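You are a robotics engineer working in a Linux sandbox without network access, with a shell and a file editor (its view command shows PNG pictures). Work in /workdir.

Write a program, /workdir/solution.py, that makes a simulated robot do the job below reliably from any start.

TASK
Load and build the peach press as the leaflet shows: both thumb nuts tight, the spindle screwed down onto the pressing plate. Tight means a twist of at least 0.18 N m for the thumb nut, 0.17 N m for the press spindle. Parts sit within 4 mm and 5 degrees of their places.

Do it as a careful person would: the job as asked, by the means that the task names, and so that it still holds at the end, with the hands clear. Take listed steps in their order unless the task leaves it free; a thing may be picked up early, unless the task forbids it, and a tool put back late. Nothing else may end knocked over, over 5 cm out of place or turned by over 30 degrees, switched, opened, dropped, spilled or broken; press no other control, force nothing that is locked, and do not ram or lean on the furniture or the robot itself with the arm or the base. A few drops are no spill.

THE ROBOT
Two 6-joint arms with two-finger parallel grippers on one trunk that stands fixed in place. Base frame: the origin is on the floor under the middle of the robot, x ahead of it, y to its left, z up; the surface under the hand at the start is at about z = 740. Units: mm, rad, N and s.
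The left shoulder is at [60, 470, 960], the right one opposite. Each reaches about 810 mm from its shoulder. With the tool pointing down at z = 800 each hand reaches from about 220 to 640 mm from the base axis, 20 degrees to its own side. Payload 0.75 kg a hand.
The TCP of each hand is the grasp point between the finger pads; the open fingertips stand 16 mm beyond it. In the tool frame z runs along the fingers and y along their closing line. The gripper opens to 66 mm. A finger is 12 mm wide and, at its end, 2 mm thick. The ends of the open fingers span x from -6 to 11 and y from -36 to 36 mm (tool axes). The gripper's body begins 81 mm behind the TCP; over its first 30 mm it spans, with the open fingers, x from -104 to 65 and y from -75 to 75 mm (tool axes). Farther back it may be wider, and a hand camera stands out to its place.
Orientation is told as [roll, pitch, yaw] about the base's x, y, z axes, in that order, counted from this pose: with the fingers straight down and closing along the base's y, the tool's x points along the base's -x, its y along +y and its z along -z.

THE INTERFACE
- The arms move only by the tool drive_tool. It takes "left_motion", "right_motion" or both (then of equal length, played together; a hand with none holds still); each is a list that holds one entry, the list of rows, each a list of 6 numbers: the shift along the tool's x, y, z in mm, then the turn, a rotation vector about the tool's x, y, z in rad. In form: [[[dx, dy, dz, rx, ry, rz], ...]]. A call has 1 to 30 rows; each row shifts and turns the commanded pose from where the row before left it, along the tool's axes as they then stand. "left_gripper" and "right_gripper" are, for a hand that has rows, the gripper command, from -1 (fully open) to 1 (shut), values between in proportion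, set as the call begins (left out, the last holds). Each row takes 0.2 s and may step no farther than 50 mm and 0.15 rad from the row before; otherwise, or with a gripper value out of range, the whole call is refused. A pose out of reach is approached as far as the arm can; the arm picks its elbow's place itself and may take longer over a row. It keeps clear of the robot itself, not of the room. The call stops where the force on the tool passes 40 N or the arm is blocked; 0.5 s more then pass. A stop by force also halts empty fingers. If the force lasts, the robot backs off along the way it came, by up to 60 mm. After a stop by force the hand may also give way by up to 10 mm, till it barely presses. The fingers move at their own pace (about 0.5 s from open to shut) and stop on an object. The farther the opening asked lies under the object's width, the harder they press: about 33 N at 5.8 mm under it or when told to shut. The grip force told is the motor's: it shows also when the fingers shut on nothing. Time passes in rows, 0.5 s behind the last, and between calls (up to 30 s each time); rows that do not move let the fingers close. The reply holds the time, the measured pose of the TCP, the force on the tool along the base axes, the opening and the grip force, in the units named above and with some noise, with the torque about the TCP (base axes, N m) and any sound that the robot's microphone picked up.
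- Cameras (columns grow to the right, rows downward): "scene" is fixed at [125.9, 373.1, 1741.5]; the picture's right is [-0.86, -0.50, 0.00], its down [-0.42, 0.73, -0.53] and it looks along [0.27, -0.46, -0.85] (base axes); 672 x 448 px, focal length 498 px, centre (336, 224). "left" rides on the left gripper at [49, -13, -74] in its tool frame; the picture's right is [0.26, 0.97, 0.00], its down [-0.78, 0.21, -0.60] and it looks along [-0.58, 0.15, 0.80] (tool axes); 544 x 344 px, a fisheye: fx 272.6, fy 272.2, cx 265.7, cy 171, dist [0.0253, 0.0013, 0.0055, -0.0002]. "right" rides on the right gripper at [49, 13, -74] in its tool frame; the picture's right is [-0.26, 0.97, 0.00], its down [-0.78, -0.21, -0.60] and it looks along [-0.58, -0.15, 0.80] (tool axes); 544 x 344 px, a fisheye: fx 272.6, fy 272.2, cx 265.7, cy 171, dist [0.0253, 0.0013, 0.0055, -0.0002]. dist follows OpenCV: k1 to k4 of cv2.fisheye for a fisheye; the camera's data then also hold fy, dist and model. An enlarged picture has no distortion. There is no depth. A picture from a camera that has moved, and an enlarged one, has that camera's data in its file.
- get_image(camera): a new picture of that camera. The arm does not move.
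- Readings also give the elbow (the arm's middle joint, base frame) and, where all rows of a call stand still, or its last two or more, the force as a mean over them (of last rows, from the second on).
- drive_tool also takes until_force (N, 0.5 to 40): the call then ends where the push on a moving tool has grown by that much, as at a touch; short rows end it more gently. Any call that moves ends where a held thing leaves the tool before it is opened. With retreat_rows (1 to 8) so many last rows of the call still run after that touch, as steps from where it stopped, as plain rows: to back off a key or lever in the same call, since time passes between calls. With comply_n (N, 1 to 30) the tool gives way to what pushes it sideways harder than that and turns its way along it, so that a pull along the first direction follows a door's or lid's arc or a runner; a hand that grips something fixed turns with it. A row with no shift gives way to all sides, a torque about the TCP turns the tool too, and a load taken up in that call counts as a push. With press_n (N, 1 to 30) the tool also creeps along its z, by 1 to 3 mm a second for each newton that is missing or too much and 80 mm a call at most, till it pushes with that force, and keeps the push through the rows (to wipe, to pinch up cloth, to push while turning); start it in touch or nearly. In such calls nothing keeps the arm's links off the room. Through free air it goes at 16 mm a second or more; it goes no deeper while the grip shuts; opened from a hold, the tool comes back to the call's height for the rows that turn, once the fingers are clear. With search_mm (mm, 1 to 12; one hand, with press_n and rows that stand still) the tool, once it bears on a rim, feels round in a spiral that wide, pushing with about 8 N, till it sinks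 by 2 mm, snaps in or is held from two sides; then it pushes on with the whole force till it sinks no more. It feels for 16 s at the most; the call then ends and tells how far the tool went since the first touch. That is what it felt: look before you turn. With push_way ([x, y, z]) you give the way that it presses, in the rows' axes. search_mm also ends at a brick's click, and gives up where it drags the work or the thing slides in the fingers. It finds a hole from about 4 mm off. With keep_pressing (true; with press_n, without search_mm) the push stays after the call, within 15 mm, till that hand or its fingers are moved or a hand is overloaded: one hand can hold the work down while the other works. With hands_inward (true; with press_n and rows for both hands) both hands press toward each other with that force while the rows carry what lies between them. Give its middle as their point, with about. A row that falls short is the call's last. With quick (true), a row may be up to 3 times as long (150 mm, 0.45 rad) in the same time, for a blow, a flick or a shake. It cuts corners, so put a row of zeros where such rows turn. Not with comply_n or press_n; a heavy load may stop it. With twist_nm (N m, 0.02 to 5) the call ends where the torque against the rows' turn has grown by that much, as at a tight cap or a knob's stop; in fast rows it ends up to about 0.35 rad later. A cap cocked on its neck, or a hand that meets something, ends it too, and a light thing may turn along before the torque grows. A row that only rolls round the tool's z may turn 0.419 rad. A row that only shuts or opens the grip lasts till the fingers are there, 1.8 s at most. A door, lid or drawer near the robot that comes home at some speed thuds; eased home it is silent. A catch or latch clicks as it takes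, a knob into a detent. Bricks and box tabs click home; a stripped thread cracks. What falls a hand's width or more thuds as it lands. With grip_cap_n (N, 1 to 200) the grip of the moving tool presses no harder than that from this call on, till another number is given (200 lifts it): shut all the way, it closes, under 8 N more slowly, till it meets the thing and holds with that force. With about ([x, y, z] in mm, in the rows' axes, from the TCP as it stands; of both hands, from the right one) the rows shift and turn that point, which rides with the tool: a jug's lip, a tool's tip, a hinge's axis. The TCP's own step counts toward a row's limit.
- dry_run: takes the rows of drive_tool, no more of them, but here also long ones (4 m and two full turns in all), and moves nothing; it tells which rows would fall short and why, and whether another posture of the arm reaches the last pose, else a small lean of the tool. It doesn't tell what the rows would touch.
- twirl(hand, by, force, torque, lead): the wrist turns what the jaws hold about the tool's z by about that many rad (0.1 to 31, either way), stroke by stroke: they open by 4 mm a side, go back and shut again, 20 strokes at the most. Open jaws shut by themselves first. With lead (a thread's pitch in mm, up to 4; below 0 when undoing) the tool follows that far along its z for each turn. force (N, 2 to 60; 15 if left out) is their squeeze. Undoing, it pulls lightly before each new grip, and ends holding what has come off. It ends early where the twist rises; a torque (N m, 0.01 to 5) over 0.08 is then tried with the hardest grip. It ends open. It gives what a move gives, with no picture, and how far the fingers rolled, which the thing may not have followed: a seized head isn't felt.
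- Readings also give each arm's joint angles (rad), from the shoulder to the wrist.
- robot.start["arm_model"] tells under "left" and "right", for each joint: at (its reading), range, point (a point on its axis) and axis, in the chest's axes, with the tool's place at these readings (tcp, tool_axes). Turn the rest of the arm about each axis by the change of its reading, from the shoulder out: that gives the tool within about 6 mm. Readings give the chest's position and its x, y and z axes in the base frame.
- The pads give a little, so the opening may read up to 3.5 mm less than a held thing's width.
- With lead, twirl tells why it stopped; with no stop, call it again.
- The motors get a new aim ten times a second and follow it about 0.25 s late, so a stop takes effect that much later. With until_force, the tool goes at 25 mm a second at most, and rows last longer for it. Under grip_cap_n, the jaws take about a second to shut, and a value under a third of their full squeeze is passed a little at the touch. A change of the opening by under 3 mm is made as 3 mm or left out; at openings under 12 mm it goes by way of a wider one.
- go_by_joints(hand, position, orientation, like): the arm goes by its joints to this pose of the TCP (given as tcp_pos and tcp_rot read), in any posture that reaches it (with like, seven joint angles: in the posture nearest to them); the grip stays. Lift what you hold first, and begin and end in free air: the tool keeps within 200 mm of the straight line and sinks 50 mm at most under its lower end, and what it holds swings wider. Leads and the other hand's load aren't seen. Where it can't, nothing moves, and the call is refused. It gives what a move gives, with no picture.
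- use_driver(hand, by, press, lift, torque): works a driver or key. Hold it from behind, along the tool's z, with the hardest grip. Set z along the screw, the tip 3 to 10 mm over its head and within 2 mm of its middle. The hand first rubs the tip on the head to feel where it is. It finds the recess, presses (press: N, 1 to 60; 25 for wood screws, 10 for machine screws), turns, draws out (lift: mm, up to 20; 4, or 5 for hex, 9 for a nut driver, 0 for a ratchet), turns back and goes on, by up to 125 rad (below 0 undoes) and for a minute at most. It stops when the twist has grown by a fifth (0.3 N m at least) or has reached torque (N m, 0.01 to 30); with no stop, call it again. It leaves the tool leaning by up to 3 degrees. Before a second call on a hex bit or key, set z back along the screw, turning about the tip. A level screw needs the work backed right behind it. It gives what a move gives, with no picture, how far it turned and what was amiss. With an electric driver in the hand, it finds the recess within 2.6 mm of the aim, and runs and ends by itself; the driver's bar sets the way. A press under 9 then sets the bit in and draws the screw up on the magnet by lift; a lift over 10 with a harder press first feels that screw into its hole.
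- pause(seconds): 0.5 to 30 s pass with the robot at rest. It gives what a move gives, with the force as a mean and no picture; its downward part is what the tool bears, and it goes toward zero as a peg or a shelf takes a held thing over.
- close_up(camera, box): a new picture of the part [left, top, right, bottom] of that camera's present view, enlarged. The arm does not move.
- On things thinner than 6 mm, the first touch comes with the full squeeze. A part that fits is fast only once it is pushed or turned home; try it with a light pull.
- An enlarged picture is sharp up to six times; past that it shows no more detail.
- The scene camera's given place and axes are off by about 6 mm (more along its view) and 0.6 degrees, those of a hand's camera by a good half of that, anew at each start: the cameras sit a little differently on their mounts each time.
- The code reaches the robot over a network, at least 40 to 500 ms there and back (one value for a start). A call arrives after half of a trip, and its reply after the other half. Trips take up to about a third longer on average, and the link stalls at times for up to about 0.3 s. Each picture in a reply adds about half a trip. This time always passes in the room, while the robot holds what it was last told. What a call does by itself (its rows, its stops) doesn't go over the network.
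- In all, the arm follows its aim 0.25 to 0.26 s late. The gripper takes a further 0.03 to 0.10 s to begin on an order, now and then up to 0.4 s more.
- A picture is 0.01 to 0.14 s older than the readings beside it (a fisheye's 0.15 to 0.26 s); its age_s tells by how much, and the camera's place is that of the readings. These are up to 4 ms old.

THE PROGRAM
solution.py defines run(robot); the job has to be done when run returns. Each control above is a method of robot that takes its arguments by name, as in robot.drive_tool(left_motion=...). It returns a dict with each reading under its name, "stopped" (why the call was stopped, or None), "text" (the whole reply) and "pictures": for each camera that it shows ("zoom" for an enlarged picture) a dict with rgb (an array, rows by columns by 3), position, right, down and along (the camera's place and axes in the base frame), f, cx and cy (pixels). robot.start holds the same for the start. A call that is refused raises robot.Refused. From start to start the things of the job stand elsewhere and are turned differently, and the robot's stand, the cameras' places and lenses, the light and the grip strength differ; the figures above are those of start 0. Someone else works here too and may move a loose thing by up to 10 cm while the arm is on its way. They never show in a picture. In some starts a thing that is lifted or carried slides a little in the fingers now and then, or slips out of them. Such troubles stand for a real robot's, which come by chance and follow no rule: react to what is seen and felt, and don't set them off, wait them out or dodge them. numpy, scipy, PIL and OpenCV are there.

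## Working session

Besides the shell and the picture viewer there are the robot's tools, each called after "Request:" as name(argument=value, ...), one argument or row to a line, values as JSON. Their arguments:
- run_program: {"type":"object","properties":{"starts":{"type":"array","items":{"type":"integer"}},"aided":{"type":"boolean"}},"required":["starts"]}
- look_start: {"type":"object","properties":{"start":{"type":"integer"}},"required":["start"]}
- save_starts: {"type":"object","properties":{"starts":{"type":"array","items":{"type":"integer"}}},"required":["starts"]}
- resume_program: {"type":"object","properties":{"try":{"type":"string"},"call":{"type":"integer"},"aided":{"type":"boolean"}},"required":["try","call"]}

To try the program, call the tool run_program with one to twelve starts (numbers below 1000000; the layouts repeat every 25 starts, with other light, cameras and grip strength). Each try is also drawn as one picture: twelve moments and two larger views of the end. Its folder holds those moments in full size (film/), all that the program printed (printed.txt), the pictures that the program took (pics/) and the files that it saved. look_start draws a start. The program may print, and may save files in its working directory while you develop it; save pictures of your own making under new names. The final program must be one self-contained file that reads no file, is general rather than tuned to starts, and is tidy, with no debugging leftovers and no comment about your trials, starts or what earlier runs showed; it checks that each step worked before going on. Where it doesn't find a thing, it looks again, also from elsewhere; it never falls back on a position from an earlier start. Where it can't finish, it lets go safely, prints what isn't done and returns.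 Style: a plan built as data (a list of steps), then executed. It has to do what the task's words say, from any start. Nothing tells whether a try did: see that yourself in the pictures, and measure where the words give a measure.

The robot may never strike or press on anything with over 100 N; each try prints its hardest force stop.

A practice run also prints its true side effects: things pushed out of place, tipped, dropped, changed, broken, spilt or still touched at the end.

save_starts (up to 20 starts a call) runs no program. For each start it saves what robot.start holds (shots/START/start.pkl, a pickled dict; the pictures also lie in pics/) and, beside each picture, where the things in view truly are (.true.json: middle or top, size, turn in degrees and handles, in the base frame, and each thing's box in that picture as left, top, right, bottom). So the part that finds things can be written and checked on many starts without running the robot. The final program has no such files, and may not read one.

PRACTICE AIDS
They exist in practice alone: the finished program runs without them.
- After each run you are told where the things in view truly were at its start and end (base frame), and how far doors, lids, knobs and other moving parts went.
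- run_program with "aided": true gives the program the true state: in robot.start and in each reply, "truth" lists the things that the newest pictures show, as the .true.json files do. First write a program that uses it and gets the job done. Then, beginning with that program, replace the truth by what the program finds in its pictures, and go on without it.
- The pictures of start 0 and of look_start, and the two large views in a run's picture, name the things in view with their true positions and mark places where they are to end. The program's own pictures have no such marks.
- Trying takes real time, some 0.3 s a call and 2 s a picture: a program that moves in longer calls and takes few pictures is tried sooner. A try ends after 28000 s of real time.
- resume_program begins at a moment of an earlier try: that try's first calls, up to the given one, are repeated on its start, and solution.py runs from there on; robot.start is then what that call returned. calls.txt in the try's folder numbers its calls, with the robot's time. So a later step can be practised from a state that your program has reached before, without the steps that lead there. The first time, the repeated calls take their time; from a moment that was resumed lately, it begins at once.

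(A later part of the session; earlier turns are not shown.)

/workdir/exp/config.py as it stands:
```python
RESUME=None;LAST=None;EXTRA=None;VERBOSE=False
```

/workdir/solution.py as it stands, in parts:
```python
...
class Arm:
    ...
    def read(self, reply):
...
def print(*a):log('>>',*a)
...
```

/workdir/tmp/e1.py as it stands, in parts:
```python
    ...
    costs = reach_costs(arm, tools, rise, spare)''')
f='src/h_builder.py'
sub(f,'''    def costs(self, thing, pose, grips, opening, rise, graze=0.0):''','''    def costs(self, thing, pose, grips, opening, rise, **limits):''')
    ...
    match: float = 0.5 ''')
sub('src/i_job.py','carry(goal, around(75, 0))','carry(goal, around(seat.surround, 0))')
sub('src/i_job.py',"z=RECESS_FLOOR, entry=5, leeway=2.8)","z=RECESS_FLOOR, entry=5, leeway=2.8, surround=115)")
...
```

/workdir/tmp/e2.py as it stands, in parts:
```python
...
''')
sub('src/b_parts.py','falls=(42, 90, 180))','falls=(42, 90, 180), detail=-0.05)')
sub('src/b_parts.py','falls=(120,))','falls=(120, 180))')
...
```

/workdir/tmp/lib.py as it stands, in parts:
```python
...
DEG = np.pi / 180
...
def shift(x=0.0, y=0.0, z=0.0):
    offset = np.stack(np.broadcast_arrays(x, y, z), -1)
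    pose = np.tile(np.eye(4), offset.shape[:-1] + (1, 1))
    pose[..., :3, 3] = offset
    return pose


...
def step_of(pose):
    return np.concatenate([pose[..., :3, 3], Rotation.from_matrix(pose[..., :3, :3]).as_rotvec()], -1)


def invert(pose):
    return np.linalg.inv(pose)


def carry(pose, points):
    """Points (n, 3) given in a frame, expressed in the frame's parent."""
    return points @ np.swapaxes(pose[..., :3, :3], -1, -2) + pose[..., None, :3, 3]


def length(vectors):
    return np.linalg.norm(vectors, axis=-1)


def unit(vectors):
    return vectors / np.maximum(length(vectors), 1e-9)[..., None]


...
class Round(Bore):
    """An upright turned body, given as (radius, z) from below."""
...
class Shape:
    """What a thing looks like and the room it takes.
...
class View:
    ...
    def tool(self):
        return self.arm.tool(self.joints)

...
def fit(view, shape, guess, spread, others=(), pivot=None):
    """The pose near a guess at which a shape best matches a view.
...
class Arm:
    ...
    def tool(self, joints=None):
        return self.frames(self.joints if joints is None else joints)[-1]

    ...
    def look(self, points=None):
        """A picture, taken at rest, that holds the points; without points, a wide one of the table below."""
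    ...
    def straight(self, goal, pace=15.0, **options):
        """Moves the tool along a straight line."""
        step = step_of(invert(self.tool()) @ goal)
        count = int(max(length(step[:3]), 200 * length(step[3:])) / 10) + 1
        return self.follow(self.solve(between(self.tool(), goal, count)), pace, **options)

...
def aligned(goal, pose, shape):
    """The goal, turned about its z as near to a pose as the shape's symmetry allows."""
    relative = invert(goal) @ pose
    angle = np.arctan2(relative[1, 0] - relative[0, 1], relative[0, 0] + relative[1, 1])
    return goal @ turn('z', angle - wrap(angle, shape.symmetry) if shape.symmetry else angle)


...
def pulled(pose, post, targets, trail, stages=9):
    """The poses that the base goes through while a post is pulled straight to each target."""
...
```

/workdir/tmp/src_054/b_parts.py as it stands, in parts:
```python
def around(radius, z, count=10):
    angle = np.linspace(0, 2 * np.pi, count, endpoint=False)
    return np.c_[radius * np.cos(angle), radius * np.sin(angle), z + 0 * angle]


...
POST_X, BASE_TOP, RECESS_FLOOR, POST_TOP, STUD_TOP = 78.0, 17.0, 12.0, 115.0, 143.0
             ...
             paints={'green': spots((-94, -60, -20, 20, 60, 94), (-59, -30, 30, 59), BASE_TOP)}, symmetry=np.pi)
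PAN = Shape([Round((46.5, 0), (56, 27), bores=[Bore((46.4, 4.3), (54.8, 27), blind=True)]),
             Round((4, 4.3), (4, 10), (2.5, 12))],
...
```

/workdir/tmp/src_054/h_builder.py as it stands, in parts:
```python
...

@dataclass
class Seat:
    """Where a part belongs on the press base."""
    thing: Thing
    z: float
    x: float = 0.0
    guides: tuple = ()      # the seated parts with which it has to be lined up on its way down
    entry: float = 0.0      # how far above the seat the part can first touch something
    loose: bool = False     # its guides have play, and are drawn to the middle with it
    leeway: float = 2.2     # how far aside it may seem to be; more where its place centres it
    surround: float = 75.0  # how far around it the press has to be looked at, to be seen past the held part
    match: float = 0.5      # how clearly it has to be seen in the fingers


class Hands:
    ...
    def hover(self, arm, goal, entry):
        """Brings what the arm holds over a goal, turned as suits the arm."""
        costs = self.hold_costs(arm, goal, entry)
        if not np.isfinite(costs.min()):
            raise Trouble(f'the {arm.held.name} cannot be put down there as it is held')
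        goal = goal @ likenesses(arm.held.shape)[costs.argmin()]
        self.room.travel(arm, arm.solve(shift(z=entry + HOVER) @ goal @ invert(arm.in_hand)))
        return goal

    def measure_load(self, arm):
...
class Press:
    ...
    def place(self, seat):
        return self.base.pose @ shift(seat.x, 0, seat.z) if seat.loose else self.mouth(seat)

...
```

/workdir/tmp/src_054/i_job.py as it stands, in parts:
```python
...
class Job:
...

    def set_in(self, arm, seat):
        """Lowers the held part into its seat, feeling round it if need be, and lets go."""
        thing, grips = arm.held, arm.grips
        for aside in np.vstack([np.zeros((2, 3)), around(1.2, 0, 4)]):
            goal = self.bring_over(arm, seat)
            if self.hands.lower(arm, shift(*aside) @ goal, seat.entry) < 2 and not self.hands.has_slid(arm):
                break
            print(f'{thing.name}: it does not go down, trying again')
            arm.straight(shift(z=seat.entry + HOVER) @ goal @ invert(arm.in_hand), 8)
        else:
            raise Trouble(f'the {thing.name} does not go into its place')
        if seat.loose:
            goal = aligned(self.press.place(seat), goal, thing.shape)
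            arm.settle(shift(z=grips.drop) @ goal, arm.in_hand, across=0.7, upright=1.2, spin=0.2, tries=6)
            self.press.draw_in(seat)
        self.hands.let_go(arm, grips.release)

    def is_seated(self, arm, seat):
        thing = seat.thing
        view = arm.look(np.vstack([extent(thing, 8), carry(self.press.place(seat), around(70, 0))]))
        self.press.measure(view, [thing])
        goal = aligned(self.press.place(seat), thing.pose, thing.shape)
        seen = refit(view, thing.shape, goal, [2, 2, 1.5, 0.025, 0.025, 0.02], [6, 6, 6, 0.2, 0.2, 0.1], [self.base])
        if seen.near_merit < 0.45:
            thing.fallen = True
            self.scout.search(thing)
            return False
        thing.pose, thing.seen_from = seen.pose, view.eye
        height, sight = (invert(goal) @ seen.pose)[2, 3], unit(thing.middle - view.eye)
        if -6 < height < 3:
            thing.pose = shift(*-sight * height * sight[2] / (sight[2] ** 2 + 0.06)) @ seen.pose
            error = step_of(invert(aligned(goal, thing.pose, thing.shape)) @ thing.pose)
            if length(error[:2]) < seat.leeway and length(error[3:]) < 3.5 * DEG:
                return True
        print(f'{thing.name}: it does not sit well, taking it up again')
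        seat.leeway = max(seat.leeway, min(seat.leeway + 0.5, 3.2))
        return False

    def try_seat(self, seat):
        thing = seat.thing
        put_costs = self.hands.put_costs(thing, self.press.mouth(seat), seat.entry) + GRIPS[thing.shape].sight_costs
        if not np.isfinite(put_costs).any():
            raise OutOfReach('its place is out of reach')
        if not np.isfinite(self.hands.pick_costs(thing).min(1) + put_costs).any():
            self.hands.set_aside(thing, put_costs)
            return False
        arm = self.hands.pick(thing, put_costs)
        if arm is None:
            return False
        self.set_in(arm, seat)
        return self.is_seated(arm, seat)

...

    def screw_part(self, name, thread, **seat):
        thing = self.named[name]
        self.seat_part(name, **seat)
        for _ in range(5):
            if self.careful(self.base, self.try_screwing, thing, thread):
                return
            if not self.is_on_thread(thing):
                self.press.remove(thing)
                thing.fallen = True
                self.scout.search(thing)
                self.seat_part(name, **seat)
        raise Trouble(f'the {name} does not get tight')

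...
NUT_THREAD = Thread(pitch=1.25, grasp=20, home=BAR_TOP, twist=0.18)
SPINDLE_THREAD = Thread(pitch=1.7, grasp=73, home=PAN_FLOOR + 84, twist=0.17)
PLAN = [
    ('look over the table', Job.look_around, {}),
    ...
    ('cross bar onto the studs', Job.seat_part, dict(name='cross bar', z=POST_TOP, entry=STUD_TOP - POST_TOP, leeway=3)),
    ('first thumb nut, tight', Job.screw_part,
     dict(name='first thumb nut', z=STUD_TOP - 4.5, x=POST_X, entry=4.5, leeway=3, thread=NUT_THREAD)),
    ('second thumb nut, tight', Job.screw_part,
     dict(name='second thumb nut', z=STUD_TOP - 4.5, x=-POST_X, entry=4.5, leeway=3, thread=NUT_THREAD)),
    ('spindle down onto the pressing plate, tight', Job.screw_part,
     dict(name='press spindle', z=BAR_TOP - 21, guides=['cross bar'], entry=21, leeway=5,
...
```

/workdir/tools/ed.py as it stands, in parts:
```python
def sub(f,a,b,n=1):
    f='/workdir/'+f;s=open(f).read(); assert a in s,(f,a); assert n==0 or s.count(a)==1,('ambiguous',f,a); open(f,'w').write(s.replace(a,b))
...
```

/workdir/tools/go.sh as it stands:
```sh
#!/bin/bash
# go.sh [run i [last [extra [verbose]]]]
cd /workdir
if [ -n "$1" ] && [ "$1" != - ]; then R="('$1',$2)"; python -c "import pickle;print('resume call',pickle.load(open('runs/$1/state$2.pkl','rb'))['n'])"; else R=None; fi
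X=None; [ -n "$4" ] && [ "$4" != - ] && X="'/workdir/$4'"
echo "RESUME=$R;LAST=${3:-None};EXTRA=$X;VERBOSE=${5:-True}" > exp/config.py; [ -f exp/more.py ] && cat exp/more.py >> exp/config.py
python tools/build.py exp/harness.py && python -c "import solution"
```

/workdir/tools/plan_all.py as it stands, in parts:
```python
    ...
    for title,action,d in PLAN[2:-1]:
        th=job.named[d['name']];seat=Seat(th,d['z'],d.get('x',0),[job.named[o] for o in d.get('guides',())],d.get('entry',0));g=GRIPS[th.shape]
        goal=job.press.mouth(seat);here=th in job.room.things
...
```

```bash
cd /workdir && d=runs/054_start31; awk '($1>=757 && $1<=762)||($1>=777&&$1<=780)||($1>=795&&$1<=798)||($1>=812&&$1<=815)||($1>=830&&$1<=833)||($1>=849&&$1<=853)' $d/trace.txt | awk '{print $1,$6,$7,$8,$16,$17,$18}' | tr '\n' ';'; echo; cat src/b_shapes.py | sed -n 1,60p
```

```text
757 [276.2, -38.9, 904.5] [0, 11, 2];758 [275.9, -38.8, 904.6] [0, 9, 5];759 [275.9, -38.8, 904.5] [1, 7, 4];760 [275.9, -38.8, 904.6] [-2, 7, 5];761 [275.8, -38.8, 904.7] [-2, 6, 7];762 [275.9, -38.6, 904.4] [-2, 6, 6];777 [276.0, -38.8, 904.7] [0, 6, 7];778 [275.9, -38.8, 904.7] [-1, 7, 7];779 [275.9, -38.8, 904.8] [0, 6, 5];780 [276.0, -39.2, 904.8] [-1, 6, 5];795 [278.4, -38.8, 906.0] [1, 9, 6];796 [278.1, -38.6, 906.1] [2, 10, 6];797 [278.0, -38.5, 906.1] [-2, -7, -1];798 [278.3, -37.7, 908.0] [-3, -11, -1];812 [276.3, -37.3, 906.0] [0, 12, 10];813 [276.7, -37.3, 906.0] [-2, 8, 9];814 [276.7, -37.1, 906.0] [-2, 10, 10];815 [276.7, -37.1, 906.0] [0, 9, 10];830 [276.6, -38.7, 905.5] [0, 5, 12];831 [276.6, -38.7, 905.5] [-1, 5, 10];832 [276.6, -38.9, 905.5] [0, 5, 11];833 [276.1, -38.6, 905.3] [0, 4, 12];849 [276.7, -38.8, 906.8] [-1, 1, -1];850 [276.5, -39.3, 905.2] [0, 6, 0];851 [277.0, -39.8, 903.3] [0, 6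, 1];852 [276.2, -39.6, 901.6] [0, 7, 4];853 [276.2, -39.6, 901.6] [-1, 2, 3];

# ---------------------------------------------------------------- shapes

def circle(radius, z, x=0.0):
    """Points on a level circle, with their tangents: (n, 2, 3)."""
    angle = np.linspace(0, 2 * np.pi, int(np.clip(2 * radius, 14, 56)), endpoint=False)
    cos, sin, zero = np.cos(angle), np.sin(angle), 0 * angle
    return np.stack([np.c_[x + radius * cos, radius * sin, z + zero], np.c_[-sin, cos, zero]], 1)


def segment(start, end, spacing=5.0):
    start, end = np.array(start, float), np.array(end, float)
    count = int(np.clip(length(end - start) / spacing, 2, 24))
    share = (np.arange(count)[:, None] + 0.5) / count
    return np.stack([start + share * (end - start), np.tile(unit(end - start), (count, 1))], 1)


def corner_distance(*gaps):
    """The signed distance to a convex body from the distances to its faces."""
    return np.sqrt(sum(np.maximum(gap, 0) ** 2 for gap in gaps)) + np.minimum(np.maximum.reduce(gaps), 0)


class Bore:
    """An upright round hole, given as (radius, z) from below; a blind one has a floor."""

    def __init__(self, *profile, x=0.0, blind=False):
        self.radii, self.heights = np.array(profile, float).T
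        self.x, self.blind = x, blind

    def outside(self, points):
        return np.hypot(points[..., 0] - self.x, points[..., 1]) - np.interp(points[..., 2], self.heights, self.radii)

    def depth(self, points):
        inside = -self.outside(points)
        return np.minimum(inside, points[..., 2] - self.heights[0]) if self.blind else inside

    def creases(self):
        return [circle(radius, z, self.x) for radius, z in zip(self.radii, self.heights)]


class Round(Bore):
    """An upright turned body, given as (radius, z) from below."""

    def __init__(self, *profile, x=0.0, bores=()):
        super().__init__(*profile, x=x)
        self.bores = bores

    def distance(self, points):
        z = points[..., 2]
        return corner_distance(self.outside(points), np.maximum(self.heights[0] - z, z - self.heights[-1]))

    def flanks(self, eye):
        """The lines along which the wall turns away from the eye."""
        toward, lines = eye[:2] - [self.x, 0], []
        for (r0, r1), (z0, z1) in zip(zip(self.radii, self.radii[1:]), zip(self.heights, self.heights[1:])):
            cosine = (r0 + (r1 - r0) / (z1 - z0) * (eye[2] - z0)) / max(length(toward), 1e-6)
            if z1 - z0 > 4 and abs(cosine) < 0.9:
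                for angle in heading(toward) + np.array([1, -1]) * np.arccos(cosine):
                    ends = [(self.x + r * np.cos(angle), r * np.sin(angle), z) for r, z in ((r0, z0), (r1, z1))]
                    lines.append(segment(*ends, spacing=3.0))
```

```bash
cd /workdir && cat > tmp/e3.py <<'E'
import sys;sys.path.insert(0,'tools')
from ed import sub
sub('src/b_parts.py','''PAN = Shape(''','''STUD = Shape([Round((4, -7.5), (4, 3.5), (3, 4.5))])     # as it stands out of the bar, from where a nut first rests
PAN = Shape(''')
f='src/h_builder.py'
sub(f,'''@dataclass
class Thread:
    pitch: float
    grasp: float    # the height of the grasp point over the foot of the turned thing
    home: float     # the height of that foot over the table when it has run down
    twist: float    # the torque that counts as tight


''','')
sub(f,'''@dataclass
class Seat:''','''@dataclass
class Thread:
    pitch: float
    grasp: float    # the height of the grasp point over the foot of the turned thing
    home: float     # the height of that foot over the table when it has run down
    twist: float    # the torque that counts as tight


@dataclass
class Seat:''')
sub(f,'''    match: float = 0.5 ''','''    peg: Shape = None       # what the part goes onto, if that has to be measured by itself
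    thread: Thread = None
    match: float = 0.5 ''')
f='src/i_job.py'
sub(f,'''                return goal
            arm.straight(above''','''                return self.onto_peg(arm, seat, goal) if seat.peg else goal
            arm.straight(above''')
sub(f,'''    def set_in(self, arm, seat):''','''    def onto_peg(self, arm, seat, goal):
        """Moves the held part aside, to see the peg that it hides; gives the goal as that stands."""
        arm.straight(shift(*-32 * unit(arm.tool()[:3, 0] * [1, 1, 0])) @ arm.tool(), 10)
        view = arm.look(carry(goal, around(20, 0)))
        seat.thing.pose = view.tool @ arm.in_hand
        seen = fit(view, seat.peg, goal, [1.8, 1.8, 0.6, 0.004, 0.004, 0], [seat.thing])
        return shift(*(seen.pose - goal)[:2, 3]) @ goal if seen.edges > 0.5 else goal

    def set_in(self, arm, seat):''')
sub(f,'''        thing = seat.thing
        put_costs = self.hands.put_costs(''','''        thing = seat.thing
        away = step_of(invert(aligned(self.press.place(seat), thing.pose, thing.shape)) @ thing.pose)
        if seat.thread and thing.fallen and length(away[:3]) < 8 and length(away[3:]) < 8 * DEG:
            return True     # it stayed behind when it was pulled at, so its thread has caught
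        put_costs = self.hands.put_costs(''')
sub(f,'''    def screw_part(self, name, thread, **seat):
        thing = self.named[name]
''','''    def screw_part(self, name, **seat):
        thing = self.named[name]
''')
sub(f,'self.try_screwing, thing, thread):','self.try_screwing, thing, seat[\'thread\']):')
sub(f,'''    ('first thumb nut, tight', Job.screw_part,
     dict(name='first thumb nut', z=STUD_TOP - 4.5, x=POST_X, entry=4.5, leeway=3, thread=NUT_THREAD)),
    ('second thumb nut, tight', Job.screw_part,
     dict(name='second thumb nut', z=STUD_TOP - 4.5, x=-POST_X, entry=4.5, leeway=3, thread=NUT_THREAD)),
''','''    ('first thumb nut, tight', Job.screw_part, dict(name='first thumb nut', x=POST_X, **ON_STUD)),
    ('second thumb nut, tight', Job.screw_part, dict(name='second thumb nut', x=-POST_X, **ON_STUD)),
''')
sub(f,'''PLAN = [''','''ON_STUD = dict(z=STUD_TOP - 4.5, entry=4.5, leeway=5.5, peg=STUD, thread=NUT_THREAD)
PLAN = [''')
E
python tmp/e3.py; sed -i "s/d\['z'\],d.get('x',0)/d['z'],d.get('x',0)/" tools/plan_all.py; grep -n "fallen" src/*.py | cut -c1-170
```

```text
src/b_shapes.py:184:        fallen = [turn('x', fall * DEG) @ shift(*-self.middle) for fall in self.falls]
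src/b_shapes.py:185:        return self.rests + [shift(z=-carry(pose, self.creases[:, 0])[:, 2].min()) @ pose for pose in fallen]
src/b_shapes.py:212:    fallen: bool = False
src/b_shapes.py:217:        return replace(self.shape, paints=dict(list(self.shape.paints.items())[:1])) if self.fallen else self.shape
src/b_shapes.py:221:        return self.shape.all_rests if self.fallen else self.shape.rests
src/d_arm.py:120:                    raise Slipped(f'the {self.drop(fallen=True).name} slipped out of the fingers')
src/d_arm.py:124:    def drop(self, fallen=False):
src/d_arm.py:127:        thing.pose, thing.fallen = self.tool() @ self.in_hand, thing.fallen or fallen
src/f_finding.py:73:        With a `spread` of its own, for an arm not yet calibrated or a fallen thing, a single view has to do.
src/f_finding.py:213:        """Tells from a close picture which way up a fallen thing lies; False if it is not there after all."""
src/f_finding.py:247:            if not any(found and (not thing.fallen or self.examine(thing)) for found in self.finds(thing)):
src/f_finding.py:252:        if thing.shape.symmetry == np.pi and not thing.fallen:
src/g_grips.py:69:# A thing that has fallen over is taken up by one of these, for the other hand to take it from there.
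src/h_builder.py:56:        seen = refit(view, shape, thing.pose, doubt(shape, 3, max(shape.wobble, 0.04 * thing.fallen)),
src/h_builder.py:109:            choices = [grips] + [odd for shape, odd in ODD_GRIPS if shape is thing.shape and thing.fallen]
src/h_builder.py:178:            thing.fallen = True
src/h_builder.py:306:            raise Slipped(f'the {arm.drop(fallen=True).name} is gone from the fingers')
src/i_job.py:124:            thing.fallen = True
src/i_job.py:141:        if seat.thread and thing.fallen and length(away[:3]) < 8 and length(away[3:]) < 8 * DEG:
src/i_job.py:185:                thing.fallen = True
```

```bash
cd /workdir && cat > tmp/e4.py <<'E'
import sys;sys.path.insert(0,'tools')
from ed import sub
f='src/i_job.py'
sub(f,'''    def try_seat(self, seat):
        thing = seat.thing
        away = step_of(invert(aligned(self.press.place(seat), thing.pose, thing.shape)) @ thing.pose)
        if seat.thread and thing.fallen and length(away[:3]) < 8 and length(away[3:]) < 8 * DEG:
            return True     # it stayed behind when it was pulled at, so its thread has caught
''','''    def has_caught(self, seat):
        """Whether a part that left the fingers is on its thread, from which it can't be pulled."""
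        thing = seat.thing
        away = step_of(invert(aligned(self.press.place(seat), thing.pose, thing.shape)) @ thing.pose)
        return thing.fallen and length(away[:2]) < 6 and -13 < away[2] < 3 and length(away[3:]) < 8 * DEG

    def try_seat(self, seat):
        thing = seat.thing
        if seat.thread and self.has_caught(seat):
            return True
''')
E
python tmp/e4.py; echo "PLAN[11][2]['leeway']=0.01" > exp/more.py; tools/go.sh 054_start43 11 None - False
```

```text
resume call 788
```

Request:
resume_program(
  try="054_start43",
  call=788,
  aided=true,
)

```text
start 43: the program ran to its end; ended at 1931 s after 475 calls; force stops 0; side effects: none; picture: runs/055_start43/film.png
truly, at the start (base frame, mm): press base middle [635.0, -190.0, 811.0], turned -158.0 degrees; juice pan middle [370.0, -265.0, 753.0], turned -18.0 degrees; drain plate middle [519.0, 73.0, 764.0], turned -84.0 degrees; press sleeve middle [398.0, 265.0, 773.0], turned -144.0 degrees; peach ring middle [393.0, -414.0, 752.0], turned -92.0 degrees; divider plate middle [510.0, 157.0, 762.0], turned -84.0 degrees; peach ring middle [390.0, -489.0, 752.0], turned -92.0 degrees; pressing plate middle [528.0, -12.0, 779.0], turned -84.0 degrees; cross bar middle [503.0, -416.0, 748.0], turned -109.0 degrees; thumb nut middle [369.0, -121.0, 748.0], turned 146.0 degrees; thumb nut middle [667.0, -499.0, 748.0], turned 66.0 degrees; press spindle middle [385.0, -622.0, 756.0], turned -147.0 degrees; plate board middle [519.0, 73.0, 750.0], turned -84.0 degrees; fruit dish middle [391.0, -452.0, 744.0], turned -92.0 degrees; spindle rest middle [607.0, -460.0, 760.0], turned -90.0 degrees
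truly, at the end (base frame, mm): press base middle [433.0, -249.0, 811.0], turned -166.0 degrees; juice pan middle [434.0, -249.0, 765.0], turned -66.0 degrees; drain plate middle [433.0, -249.0, 760.0], turned -11.0 degrees; press sleeve middle [435.0, -250.0, 789.0], turned -129.0 degrees; peach ring middle [433.0, -250.0, 772.0], turned -92.0 degrees; divider plate middle [434.0, -250.0, 782.0], turned -113.0 degrees; pressing plate middle [435.0, -250.0, 820.0], turned -30.0 degrees; cross bar middle [434.0, -250.0, 863.0], turned -166.0 degrees; thumb nut middle [357.0, -268.0, 879.0], turned 115.0 degrees; thumb nut middle [509.0, -231.0, 879.0], turned 69.0 degrees; press spindle middle [434.0, -250.0, 879.0], turned -150.0 degrees; fruit dish middle [391.0, -452.0, 744.0], turned -92.0 degrees; spindle rest middle [607.0, -460.0, 760.0], turned -90.0 degrees
```

```bash
cd /workdir; d=$(ls -d runs/055*); grep -v "torque grew\|examine\|  measure NUT\|~" $d/log.txt | cut -c1-150 | uniq -w 32| sed 's/ [0-9]*s [0-9]*\]/]/' | grep -v "grip \|stroke" | head -40
```

```text
[788] == 11 second thumb nut, tight
[793]   recheck NUT e0.82 p1.00 s1.00 moved [-0.3 -0.   0.4] [-0.  0. -0.] truth [1.8 4.2 0.9]
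[811]   measure_load NUT e0.85 p1.00 s0.71 moved [-1.   0.5  0.2] [-0.1  0.2  0. ] truth [2.6 4.7 0.6]
[813]   measure PRESS e0.63 p0.77 s0.42 moved [-1.6  0.1  0.7] [-0.1  0.1 -0.1] truth [2.8 4.3 3.9]
[816]   onto_peg STUD e0.82 p1.00 s1.00 moved [-0.2 -0.3 -0.2] [-0.  0.  0.] 
[829]   measure_load NUT e0.85 p1.00 s0.70 moved [ 0.  -0.1 -0. ] [-0.4 -0.1  0. ] truth [2.8 3.8 0. ]
[834]   measure PRESS e0.76 p0.75 s0.64 moved [ 1.6 -0.2 -0. ] [ 0.6  0.4 -0. ] truth [4.9 3.8 3.2]
[834]   is_seated NUT e0.84 p1.00 s1.00 moved [-3.  -0.1  0. ] [-0.4 -0.3 -0. ] truth [2.8 4.2 0.5]
[834] >> second thumb nut: it does not sit well, taking it up again
[838]   recheck NUT e0.82 p1.00 s1.00 moved [ 0.1  0.3 -0.1] [-0.  -0.1 -0. ] truth [2.9 4.4 0.4]
[854]   measure_load NUT e0.81 p1.00 s0.71 moved [ 0.1 -0.2  0.2] [-0.2 -0.2 -0. ] truth [2.9 4.  0.6]
[856]   measure PRESS e0.73 p0.89 s0.39 moved [-1.9  0.5  1. ] [0.7 0.7 0.1] truth [3.4 3.7 4.2]
[859]   onto_peg STUD e0.75 p1.00 s1.00 moved [-2.2  0.5 -0.4] [-0.  -0.1 -0. ] 
[874]   measure_load NUT e0.81 p1.00 s0.71 moved [ 0.1  0.  -0.1] [ 0.  -0.2  0. ] truth [2.8 3.8 0.2]
[879]   measure PRESS e0.78 p0.70 s0.64 moved [ 1.8 -0.5  0.2] [ 0.6  0.4 -0.1] truth [4.8 3.6 3.3]
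[879]   is_seated NUT e0.85 p1.00 s1.00 moved [-3.2  0.1 -0.2] [-0.2 -0.  -0. ] truth [2.8 4.1 0.6]
[879] >> second thumb nut: it does not sit well, taking it up again
[883]   recheck NUT e0.80 p1.00 s1.00 moved [ 0.1  0.3 -0.1] [-0.1 -0.1 -0. ] truth [2.9 4.3 0.7]
[896]   measure_load NUT e0.83 p1.00 s0.71 moved [ 0.4  0.8 -1.7] [ 0.1 -0.8  0. ] truth [ 2.9  4.7 -0.2]
[896]   measure_load NUT e0.83 p1.00 s0.71 moved [ 0.5  0.8 -1.8] [ 0.1 -1.   0. ] truth [ 3.   4.7 -0.3]
[898]   measure PRESS e0.75 p0.79 s0.38 moved [-2.1  0.5  0.8] [0.7 0.9 0. ] truth [3.2 3.7 4. ]
[902]   onto_peg STUD e0.71 p1.00 s1.00 moved [-2.   0.2 -0.3] [-0.  -0.1 -0. ] 
[919]   measure_load NUT e0.81 p1.00 s0.71 moved [0.  0.  0.1] [ 0.1 -0.2  0. ] truth [2.6 4.3 0.3]
[924]   measure PRESS e0.76 p0.74 s0.64 moved [ 2.  -0.5  0.5] [ 0.5  0.4 -0. ] truth [4.7 3.7 3.6]
[924]   is_seated NUT e0.82 p1.00 s1.00 moved [-3.1 -0.  -0.2] [-0.3 -0.2 -0. ] truth [2.7 4.3 0.8]
[924] >> second thumb nut: it does not sit well, taking it up again
[928]   recheck NUT e0.79 p1.00 s1.00 moved [ 0.1  0.1 -0.5] [-0.  -0.1 -0. ] truth [2.7 4.3 0.5]
[940] !! drive_tool ['stopped in row 6 (right hand): the held thing left the tool; the commanded pose is now the measured one']
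[940] >> second thumb nut: the second thumb nut slipped out of the fingers
[942] >> second thumb nut: looking for it again
[957]   measure PRESS e0.64 p0.81 s0.22 moved [-0.5  0.6  0.6] [0.4 0.2 0.5] truth [3.8 4.2 3.7]
[1075]   tighten 0.35 25 left -0.7 7/0 4/1 6/2 3/2 18/4 24/7 26/9 26/10 28/11 29/13 28/14 25/15 31/16 29/17 36/18 34/20 34/21 38/22 37/23 3
[1078] >> second thumb nut: tight at 0.35 N m
[1078] == 12 spindle down onto the pressing plate, tight
[1083]   recheck SPINDLE e0.73 p0.93 s1.00 moved [-2.1 -1.2  0.4] [-0.6  0.6 -3.1] truth [4.8 3.7 1.2]
[1101]   measure_load SPINDLE e0.78 p1.00 s0.71 moved [-0.4  1.8  0.4] [ 1.  -0.   2.6] truth [ 2.8  5.2 -0.6]
[1101]   measure_load SPINDLE e0.77 p1.00 s0.70 moved [-0.4  1.8  0.4] [ 1.  -0.   1.9] truth [ 2.9  5.2 -0.6]
[1104]   measure PRESS e0.68 p0.81 s0.67 moved [ 2.   0.  -1.4] [ 0.4  0.3 -0.5] truth [5.9 4.9 1.8]
[1107]   measure_load SPINDLE e0.80 p1.00 s0.72 moved [ 0.1 -0.  -0. ] [-0.   0.   0.2] truth [ 2.8  4.8 -0.1]
[1107]   measure_load SPINDLE e0.78 p1.00 s0.70 moved [ 0.  0. -0.] [ 0.  -0.  -0.6] truth [ 2.8  4.7 -0.1]
```

```bash
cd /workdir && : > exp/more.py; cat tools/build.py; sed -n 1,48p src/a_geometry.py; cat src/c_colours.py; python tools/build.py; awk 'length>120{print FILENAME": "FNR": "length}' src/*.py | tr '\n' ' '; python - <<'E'
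import ast,re,collections
src=open('/workdir/solution.py').read();T=ast.parse(src)
names=collections.Counter(re.findall(r'[A-Za-z_]\w*',src))
for n in ast.walk(T):
    if isinstance(n,(ast.FunctionDef,ast.ClassDef)) and names[n.name]<2:print('unused def',n.name)
    if isinstance(n,(ast.Import,ast.ImportFrom)):
        for a in n.names:
            if names[(a.asname or a.name).split('.')[0]]<2:print('unused import',a.name)
    if isinstance(n,ast.FunctionDef):
        st={x.id for x in ast.walk(n) if isinstance(x,ast.Name) and isinstance(x.ctx,ast.Store)}|{a.arg for a in n.args.args}
        ld={x.id for x in ast.walk(n) if isinstance(x,ast.Name) and isinstance(x.ctx,ast.Load)}
        for u in st-ld-{'_','self'}:print('unused local',n.name,u)
for n in T.body:
    if isinstance(n,ast.Assign):
        for x in ast.walk(n.targets[0]):
            if isinstance(x,ast.Name) and names[x.id]<2:print('unused const',x.id)
at=collections.Counter(x.attr for x in ast.walk(T) if isinstance(x,ast.Attribute) and isinstance(x.ctx,ast.Load))
print({x.attr for x in ast.walk(T) if isinstance(x,ast.Attribute) and isinstance(x.ctx,ast.Store) and not at[x.attr]})
E
```

```text
import sys,glob,re
def source(extra=()):
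    R=lambda f:open('/workdir/src/'+f).read()
    files=sorted(f.split('/')[-1] for f in glob.glob('/workdir/src/*.py'))
    s=''.join(R(f) for f in files if f not in('b_parts.py','c_colours.py'))
    s=s.replace('#SHAPES\n',R('b_parts.py')).replace('#COLOURS\n',R('c_colours.py'))
    s=re.sub(r'\n{4,}','\n\n\n',s).rstrip('\n')+'\n'
    return s+''.join('\n\n'+open(f).read() for f in extra)
if __name__=='__main__':
    s=source(sys.argv[1:]);compile(s,'solution.py','exec');open('/workdir/solution.py','w').write(s)
"""Builds the peach press with two arms, guided by the hand cameras.

Units are mm, rad and N. A pose is a 4x4 matrix; most functions also take stacks of them.
"""
from contextlib import contextmanager, suppress
from dataclasses import dataclass, field, replace
from functools import cached_property
from itertools import product

import cv2
import numpy as np
from scipy.optimize import least_squares
from scipy.spatial.transform import Rotation

TABLE = 740.0
DEG = np.pi / 180


class Trouble(Exception):
    """A step did not go as planned."""


class OutOfReach(Trouble):
    """The press stands where the arms can't work on it."""


class Stuck(Trouble):
    """A part on its thread does not go where it should."""


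class Slipped(Trouble):
    """The held thing is gone from the fingers."""


# ---------------------------------------------------------------- poses

def shift(x=0.0, y=0.0, z=0.0):
    offset = np.stack(np.broadcast_arrays(x, y, z), -1)
    pose = np.tile(np.eye(4), offset.shape[:-1] + (1, 1))
    pose[..., :3, 3] = offset
    return pose


def turn(axis, angle):
    i, j = {'x': (1, 2), 'y': (2, 0), 'z': (0, 1)}[axis]
    pose = np.tile(np.eye(4), np.shape(angle) + (1, 1))
    pose[..., i, i] = pose[..., j, j] = np.cos(angle)
    pose[..., j, i] = np.sin(angle)
# The ranges of redness, blueness and brightness, counted from those of the table.
COLOURS = {'green': ((-0.9, -0.28), (0.0, 0.25), (-1.4, 0.1)),
           'white': ((-0.3, -0.09), (0.17, 0.45), (-0.15, 1.0)),
           'grey': ((-0.3, -0.09), (0.17, 0.45), (-0.7, 1.0)),
           'slate': ((-0.22, -0.07), (0.15, 0.35), (-1.8, -0.55)),
           'peach': ((-0.05, 0.3), (-1.7, -0.3), (-0.3, 0.9)),
           'brass': ((-0.15, 0.22), (-1.4, -0.35), (-0.9, 0.7)),
           'red': ((0.55, 1.5), (-0.25, 0.3), (-1.4, 0.3)),
           'brown': ((0.08, 0.22), (-0.22, 0.05), (-0.8, 0.15)),
           'wood': ((-0.06, 0.09), (-0.15, 0.1), (-0.8, 0.45))}
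SHINY = ('brass', 'peach')    # these may be washed out by a highlight
FINGER_CORNERS = np.array([(x, y, z) for z, low, high, thick in ((16, -3, 8, 2), (0, -8, 13, 9), (-29, -21, 22, 22),
                                                                 (-48, -28, 28, 28))
                           for x in (low, high) for y in (0, thick)], float)
src/b_parts.py: 32: 122 src/c_vision.py: 196: 122 src/d_arm.py: 6: 124 src/d_arm.py: 107: 121 src/e_room.py: 46: 122 src/f_finding.py: 105: 121 src/f_finding.py: 135: 132 src/g_grips.py: 62: 124 src/g_grips.py: 65: 126 src/h_builder.py: 90: 132 src/h_builder.py: 199: 131 src/h_builder.py: 328: 125 src/h_builder.py: 417: 135 src/h_builder.py: 457: 121 src/h_builder.py: 576: 122 src/i_job.py: 46: 130 src/i_job.py: 219: 122 src/i_job.py: 229: 121 unused local run title
unused local flanks eye
{'force'}
```

```bash
cd /workdir && ls && wc -l src/*.py solution.py && awk 'length>120 {print FILENAME": "FNR": "length}' src/*.py && cat tools/build.py tools/go.sh
```

```text
exp
pics
runs
shots
solution.py
src
start0
tmp
tools
   147 src/a_geometry.py
    60 src/b_parts.py
   255 src/b_shapes.py
    14 src/c_colours.py
   307 src/c_vision.py
   198 src/d_arm.py
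   169 src/e_room.py
   254 src/f_finding.py
   119 src/g_grips.py
   625 src/h_builder.py
   248 src/i_job.py
  2394 solution.py
  4790 total
src/b_parts.py: 32: 122
src/c_vision.py: 196: 122
src/d_arm.py: 6: 124
src/d_arm.py: 107: 121
src/e_room.py: 46: 122
src/f_finding.py: 105: 121
src/f_finding.py: 135: 132
src/g_grips.py: 62: 124
src/g_grips.py: 65: 126
src/h_builder.py: 90: 132
src/h_builder.py: 199: 131
src/h_builder.py: 328: 125
src/h_builder.py: 417: 135
src/h_builder.py: 457: 121
src/h_builder.py: 576: 122
src/i_job.py: 46: 130
src/i_job.py: 219: 122
src/i_job.py: 229: 121
import sys,glob,re
def source(extra=()):
    R=lambda f:open('/workdir/src/'+f).read()
    files=sorted(f.split('/')[-1] for f in glob.glob('/workdir/src/*.py'))
    s=''.join(R(f) for f in files if f not in('b_parts.py','c_colours.py'))
    s=s.replace('#SHAPES\n',R('b_parts.py')).replace('#COLOURS\n',R('c_colours.py'))
    s=re.sub(r'\n{4,}','\n\n\n',s).rstrip('\n')+'\n'
    return s+''.join('\n\n'+open(f).read() for f in extra)
if __name__=='__main__':
    s=source(sys.argv[1:]);compile(s,'solution.py','exec');open('/workdir/solution.py','w').write(s)
#!/bin/bash
# go.sh [run i [last [extra [verbose]]]]
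cd /workdir
if [ -n "$1" ] && [ "$1" != - ]; then R="('$1',$2)"; python -c "import pickle;print('resume call',pickle.load(open('runs/$1/state$2.pkl','rb'))['n'])"; else R=None; fi
X=None; [ -n "$4" ] && [ "$4" != - ] && X="'/workdir/$4'"
echo "RESUME=$R;LAST=${3:-None};EXTRA=$X;VERBOSE=${5:-True}" > exp/config.py; [ -f exp/more.py ] && cat exp/more.py >> exp/config.py
python tools/build.py exp/harness.py && python -c "import solution"
```

```bash
cd /workdir && cat src/i_job.py
```

```text
# ---------------------------------------------------------------- the job

MOST_MISHAPS = 12


class Job:
    def __init__(self, robot):
        self.arms = [Arm(robot, side) for side in SHOULDERS]
        self.room = Room(self.arms, [Thing(name, shape) for name, shape in THINGS])
        self.named = {thing.name: thing for thing in self.room.things}
        self.base = self.named['press base']
        self.scout, self.press = Scout(self.arms, self.room, self.base), Press(self.base, self.room)
        self.hands = Hands(self.arms, self.room, self.scout)
        self.mishaps = 0

    def look_around(self):
        """Calibrates the arms on the press base and finds everything on the table."""
        for arm in self.arms:
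            self.room.park(arm)
        views, stations = [], list(SURVEYS)
        while not self.scout.find(self.base, views, spread=[12, 12, 12, 0.05, 0.05, 0.08]):
            if not stations:
                raise Trouble('the press base is nowhere to be seen')
            views += self.scout.survey(stations.pop(0))
        for arm in self.arms:
            self.scout.calibrate(arm)
        while missing := self.scout.find_all(views):
            if not stations:
                raise Trouble('not found: ' + ', '.join(thing.name for thing in missing))
            views += self.scout.survey(stations.pop(0))
        for thing in self.room.things:
            self.room.bed(thing)
        self.scout.find_table_edges(views)
        self.room.floor = TABLE

    def place_base(self):
        """Pulls the base to where the arms can work on it, after clearing its way."""
        hauler = Hauler(self.hands, self.base)
        for _ in range(10):
            pull = hauler.next_pull()
            if pull is None:
                return
            post, target, things, arm, wrist = pull
            if things:
                way = [Thing('', BASE, pose) for trail in TRAILS for pose in pulled(self.base.pose, post, target[None], trail)[0]]
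                self.careful(things[0], self.hands.set_aside, things[0], keep_clear=way)
            else:
                self.careful(self.base, hauler.pull, post, target, arm, wrist)

    def careful(self, thing, action, *details, **options):
        """Carries out an action with a thing; after a mishap it frees the hands, looks again and gives False."""
        try:
            return action(*details, **options)
        except Trouble as trouble:
            print(f'{thing.name}: {trouble}')
            self.mishaps += 1
            if self.mishaps > MOST_MISHAPS or isinstance(trouble, Stuck):
                raise
            try:
                for arm in self.arms:
                    self.hands.free(arm)
            except Slipped as slip:
                print(f'{thing.name}: {slip}')
            if isinstance(trouble, OutOfReach):
                self.place_base()
            else:
                self.scout.search(thing)
            return False

    def bring_over(self, arm, seat):
        """Holds the part over its seat and measures both; gives the goal."""
        thing = arm.held
        goal = self.hands.hover(arm, self.press.mouth(seat), seat.entry)
        for _ in range(4):
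            if self.hands.measure_load(arm) < seat.match:
                seat.match -= 0.1
                raise Trouble(f'the {thing.name} cannot be made out in the fingers')
            if not self.press.measure(arm.look(carry(goal, around(seat.surround, 0))), [thing]):
                self.scout.search(self.base)
                self.room.make_way(arm)
                goal = self.hands.hover(arm, self.press.mouth(seat), seat.entry)
                continue
            goal = aligned(self.press.mouth(seat), thing.pose, thing.shape)
            above = shift(z=seat.entry + HOVER) @ goal
            error = step_of(invert(above) @ thing.pose)
            if length(error[:2]) < 5 and length(error[3:]) < 4 * DEG:
                return self.onto_peg(arm, seat, goal) if seat.peg else goal
            arm.straight(above @ invert(arm.in_hand), 8)
        raise Trouble(f'the {thing.name} could not be lined up with its place')

    def onto_peg(self, arm, seat, goal):
        """Moves the held part aside, to see the peg that it hides; gives the goal as that stands."""
        arm.straight(shift(*-32 * unit(arm.tool()[:3, 0] * [1, 1, 0])) @ arm.tool(), 10)
        view = arm.look(carry(goal, around(20, 0)))
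        seat.thing.pose = view.tool @ arm.in_hand
        seen = fit(view, seat.peg, goal, [1.8, 1.8, 0.6, 0.004, 0.004, 0], [seat.thing])
        return shift(*(seen.pose - goal)[:2, 3]) @ goal if seen.edges > 0.5 else goal

    def set_in(self, arm, seat):
        """Lowers the held part into its seat, feeling round it if need be, and lets go."""
        thing, grips = arm.held, arm.grips
        for aside in np.vstack([np.zeros((2, 3)), around(1.2, 0, 4)]):
            goal = self.bring_over(arm, seat)
            if self.hands.lower(arm, shift(*aside) @ goal, seat.entry) < 2 and not self.hands.has_slid(arm):
                break
            print(f'{thing.name}: it does not go down, trying again')
            arm.straight(shift(z=seat.entry + HOVER) @ goal @ invert(arm.in_hand), 8)
        else:
            raise Trouble(f'the {thing.name} does not go into its place')
        if seat.loose:
            goal = aligned(self.press.place(seat), goal, thing.shape)
            arm.settle(shift(z=grips.drop) @ goal, arm.in_hand, across=0.7, upright=1.2, spin=0.2, tries=6)
            self.press.draw_in(seat)
        self.hands.let_go(arm, grips.release)

    def is_seated(self, arm, seat):
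        thing = seat.thing
        view = arm.look(np.vstack([extent(thing, 8), carry(self.press.place(seat), around(70, 0))]))
        self.press.measure(view, [thing])
        goal = aligned(self.press.place(seat), thing.pose, thing.shape)
        seen = refit(view, thing.shape, goal, [2, 2, 1.5, 0.025, 0.025, 0.02], [6, 6, 6, 0.2, 0.2, 0.1], [self.base])
        if seen.near_merit < 0.45:
            thing.fallen = True
            self.scout.search(thing)
            return False
        thing.pose, thing.seen_from = seen.pose, view.eye
        height, sight = (invert(goal) @ seen.pose)[2, 3], unit(thing.middle - view.eye)
        if -6 < height < 3:
            thing.pose = shift(*-sight * height * sight[2] / (sight[2] ** 2 + 0.06)) @ seen.pose
            error = step_of(invert(aligned(goal, thing.pose, thing.shape)) @ thing.pose)
            if length(error[:2]) < seat.leeway and length(error[3:]) < 3.5 * DEG:
                return True
        print(f'{thing.name}: it does not sit well, taking it up again')
        seat.leeway = max(seat.leeway, min(seat.leeway + 0.5, 3.2))
        return False

    def has_caught(self, seat):
        """Whether a part that left the fingers is on its thread, from which it can't be pulled."""
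        thing = seat.thing
        away = step_of(invert(aligned(self.press.place(seat), thing.pose, thing.shape)) @ thing.pose)
        return thing.fallen and length(away[:2]) < 6 and -13 < away[2] < 3 and length(away[3:]) < 8 * DEG

    def try_seat(self, seat):
        thing = seat.thing
        if seat.thread and self.has_caught(seat):
            return True
        put_costs = self.hands.put_costs(thing, self.press.mouth(seat), seat.entry) + GRIPS[thing.shape].sight_costs
        if not np.isfinite(put_costs).any():
            raise OutOfReach('its place is out of reach')
        if not np.isfinite(self.hands.pick_costs(thing).min(1) + put_costs).any():
            self.hands.set_aside(thing, put_costs)
            return False
        arm = self.hands.pick(thing, put_costs)
        if arm is None:
            return False
        self.set_in(arm, seat)
        return self.is_seated(arm, seat)

    def seat_part(self, name, guides=(), **place):
        thing = self.named[name]
        seat = Seat(thing, guides=[self.named[other] for other in guides], **place)
        if not any(self.careful(thing, self.try_seat, seat) for _ in range(12)):
            raise Trouble(f'the {name} could not be put in its place')
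        self.press.add(thing)

    def try_screwing(self, thing, thread):
        """Screws a seated part down; tells whether it got tight."""
        self.press.remove(thing)
        try:
            screwing = Screwing(self.hands, self.press, thing, thread)
            twist = screwing.run()
        finally:
            self.press.add(thing)
        if twist < thread.twist:
            raise Trouble(f'the {thing.name} is not tight yet')
        if screwing.left_to_go() > 3.5:
            raise Stuck(f'the {thing.name} is stuck {screwing.left_to_go():.0f} mm over its seat')
        print(f'{thing.name}: tight at {twist:.2f} N m')
        return True

    def screw_part(self, name, **seat):
        thing = self.named[name]
        self.seat_part(name, **seat)
        for _ in range(5):
            if self.careful(self.base, self.try_screwing, thing, seat['thread']):
                return
            if not self.is_on_thread(thing):
                self.press.remove(thing)
                thing.fallen = True
                self.scout.search(thing)
                self.seat_part(name, **seat)
        raise Trouble(f'the {name} does not get tight')

    def is_on_thread(self, thing):
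        pose = self.base.pose @ self.press.seated[thing]
        views = (self.scout.look_down_on(arm, pose[:3, 3], 0, 40) for arm in self.scout.nearest_first(pose[:3, 3]))
        view = next(filter(None, views), None)
        return not view or fit(view, thing.shape, pose, [3, 3, 4, 0.02, 0.02, 0]).near_merit > 0.4

    def stand_clear(self):
        for arm in self.arms:
            self.hands.free(arm)
            self.room.park(arm)


THINGS = [('press base', BASE), ('leaflet', LEAFLET), ('cross bar', BAR), ('first peach ring', RING),
          ('second peach ring', RING), ('press spindle', SPINDLE), ('juice pan', PAN), ('drain plate', DRAIN),
          ('divider plate', DIVIDER), ('pressing plate', PRESSER), ('plate board', BOARD), ('fruit dish', DISH),
          ('first thumb nut', NUT), ('second thumb nut', NUT), ('press sleeve', SLEEVE), ('spindle rest', REST)]

PAN_FLOOR, BAR_TOP = RECESS_FLOOR + 4, POST_TOP + 16
NUT_THREAD = Thread(pitch=1.25, grasp=20, home=BAR_TOP, twist=0.18)
SPINDLE_THREAD = Thread(pitch=1.7, grasp=73, home=PAN_FLOOR + 84, twist=0.17)
ON_STUD = dict(z=STUD_TOP - 4.5, entry=4.5, leeway=5.5, peg=STUD, thread=NUT_THREAD)
PLAN = [
    ('look over the table', Job.look_around, {}),
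    ('bring the base within reach', Job.place_base, {}),
    ('juice pan into the base', Job.seat_part, dict(name='juice pan', z=RECESS_FLOOR, entry=5, leeway=2.8, surround=115)),
    ('drain plate onto the pin', Job.seat_part,
     dict(name='drain plate', z=PAN_FLOOR, guides=['juice pan'], entry=7, loose=True)),
    ('first peach ring', Job.seat_part, dict(name='first peach ring', z=PAN_FLOOR + 8)),
    ('divider plate', Job.seat_part, dict(name='divider plate', z=PAN_FLOOR + 24)),
    ('second peach ring', Job.seat_part, dict(name='second peach ring', z=PAN_FLOOR + 29)),
    ('sleeve over the stack', Job.seat_part,
     dict(name='press sleeve', z=PAN_FLOOR, guides=['drain plate', 'divider plate'], entry=45, loose=True, leeway=2.5)),
    ('pressing plate into the sleeve', Job.seat_part,
     dict(name='pressing plate', z=PAN_FLOOR + 45, guides=['press sleeve'], entry=21, loose=True, leeway=2.5)),
    ('cross bar onto the studs', Job.seat_part, dict(name='cross bar', z=POST_TOP, entry=STUD_TOP - POST_TOP, leeway=3)),
    ('first thumb nut, tight', Job.screw_part, dict(name='first thumb nut', x=POST_X, **ON_STUD)),
    ('second thumb nut, tight', Job.screw_part, dict(name='second thumb nut', x=-POST_X, **ON_STUD)),
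    ('spindle down onto the pressing plate, tight', Job.screw_part,
     dict(name='press spindle', z=BAR_TOP - 21, guides=['cross bar'], entry=21, leeway=5,
          thread=SPINDLE_THREAD)),
    ('hands clear', Job.stand_clear, {}),
]


def run(robot):
    job = Job(robot)
    for number, (title, action, details) in enumerate(PLAN):
        try:
            action(job, **details)
        except (Trouble, robot.Refused) as trouble:
            print(f'Stopped: {trouble}. Not done: ' + '; '.join(step[0] for step in PLAN[number:]))
            with suppress(Trouble, robot.Refused):
                job.stand_clear()
            return
```

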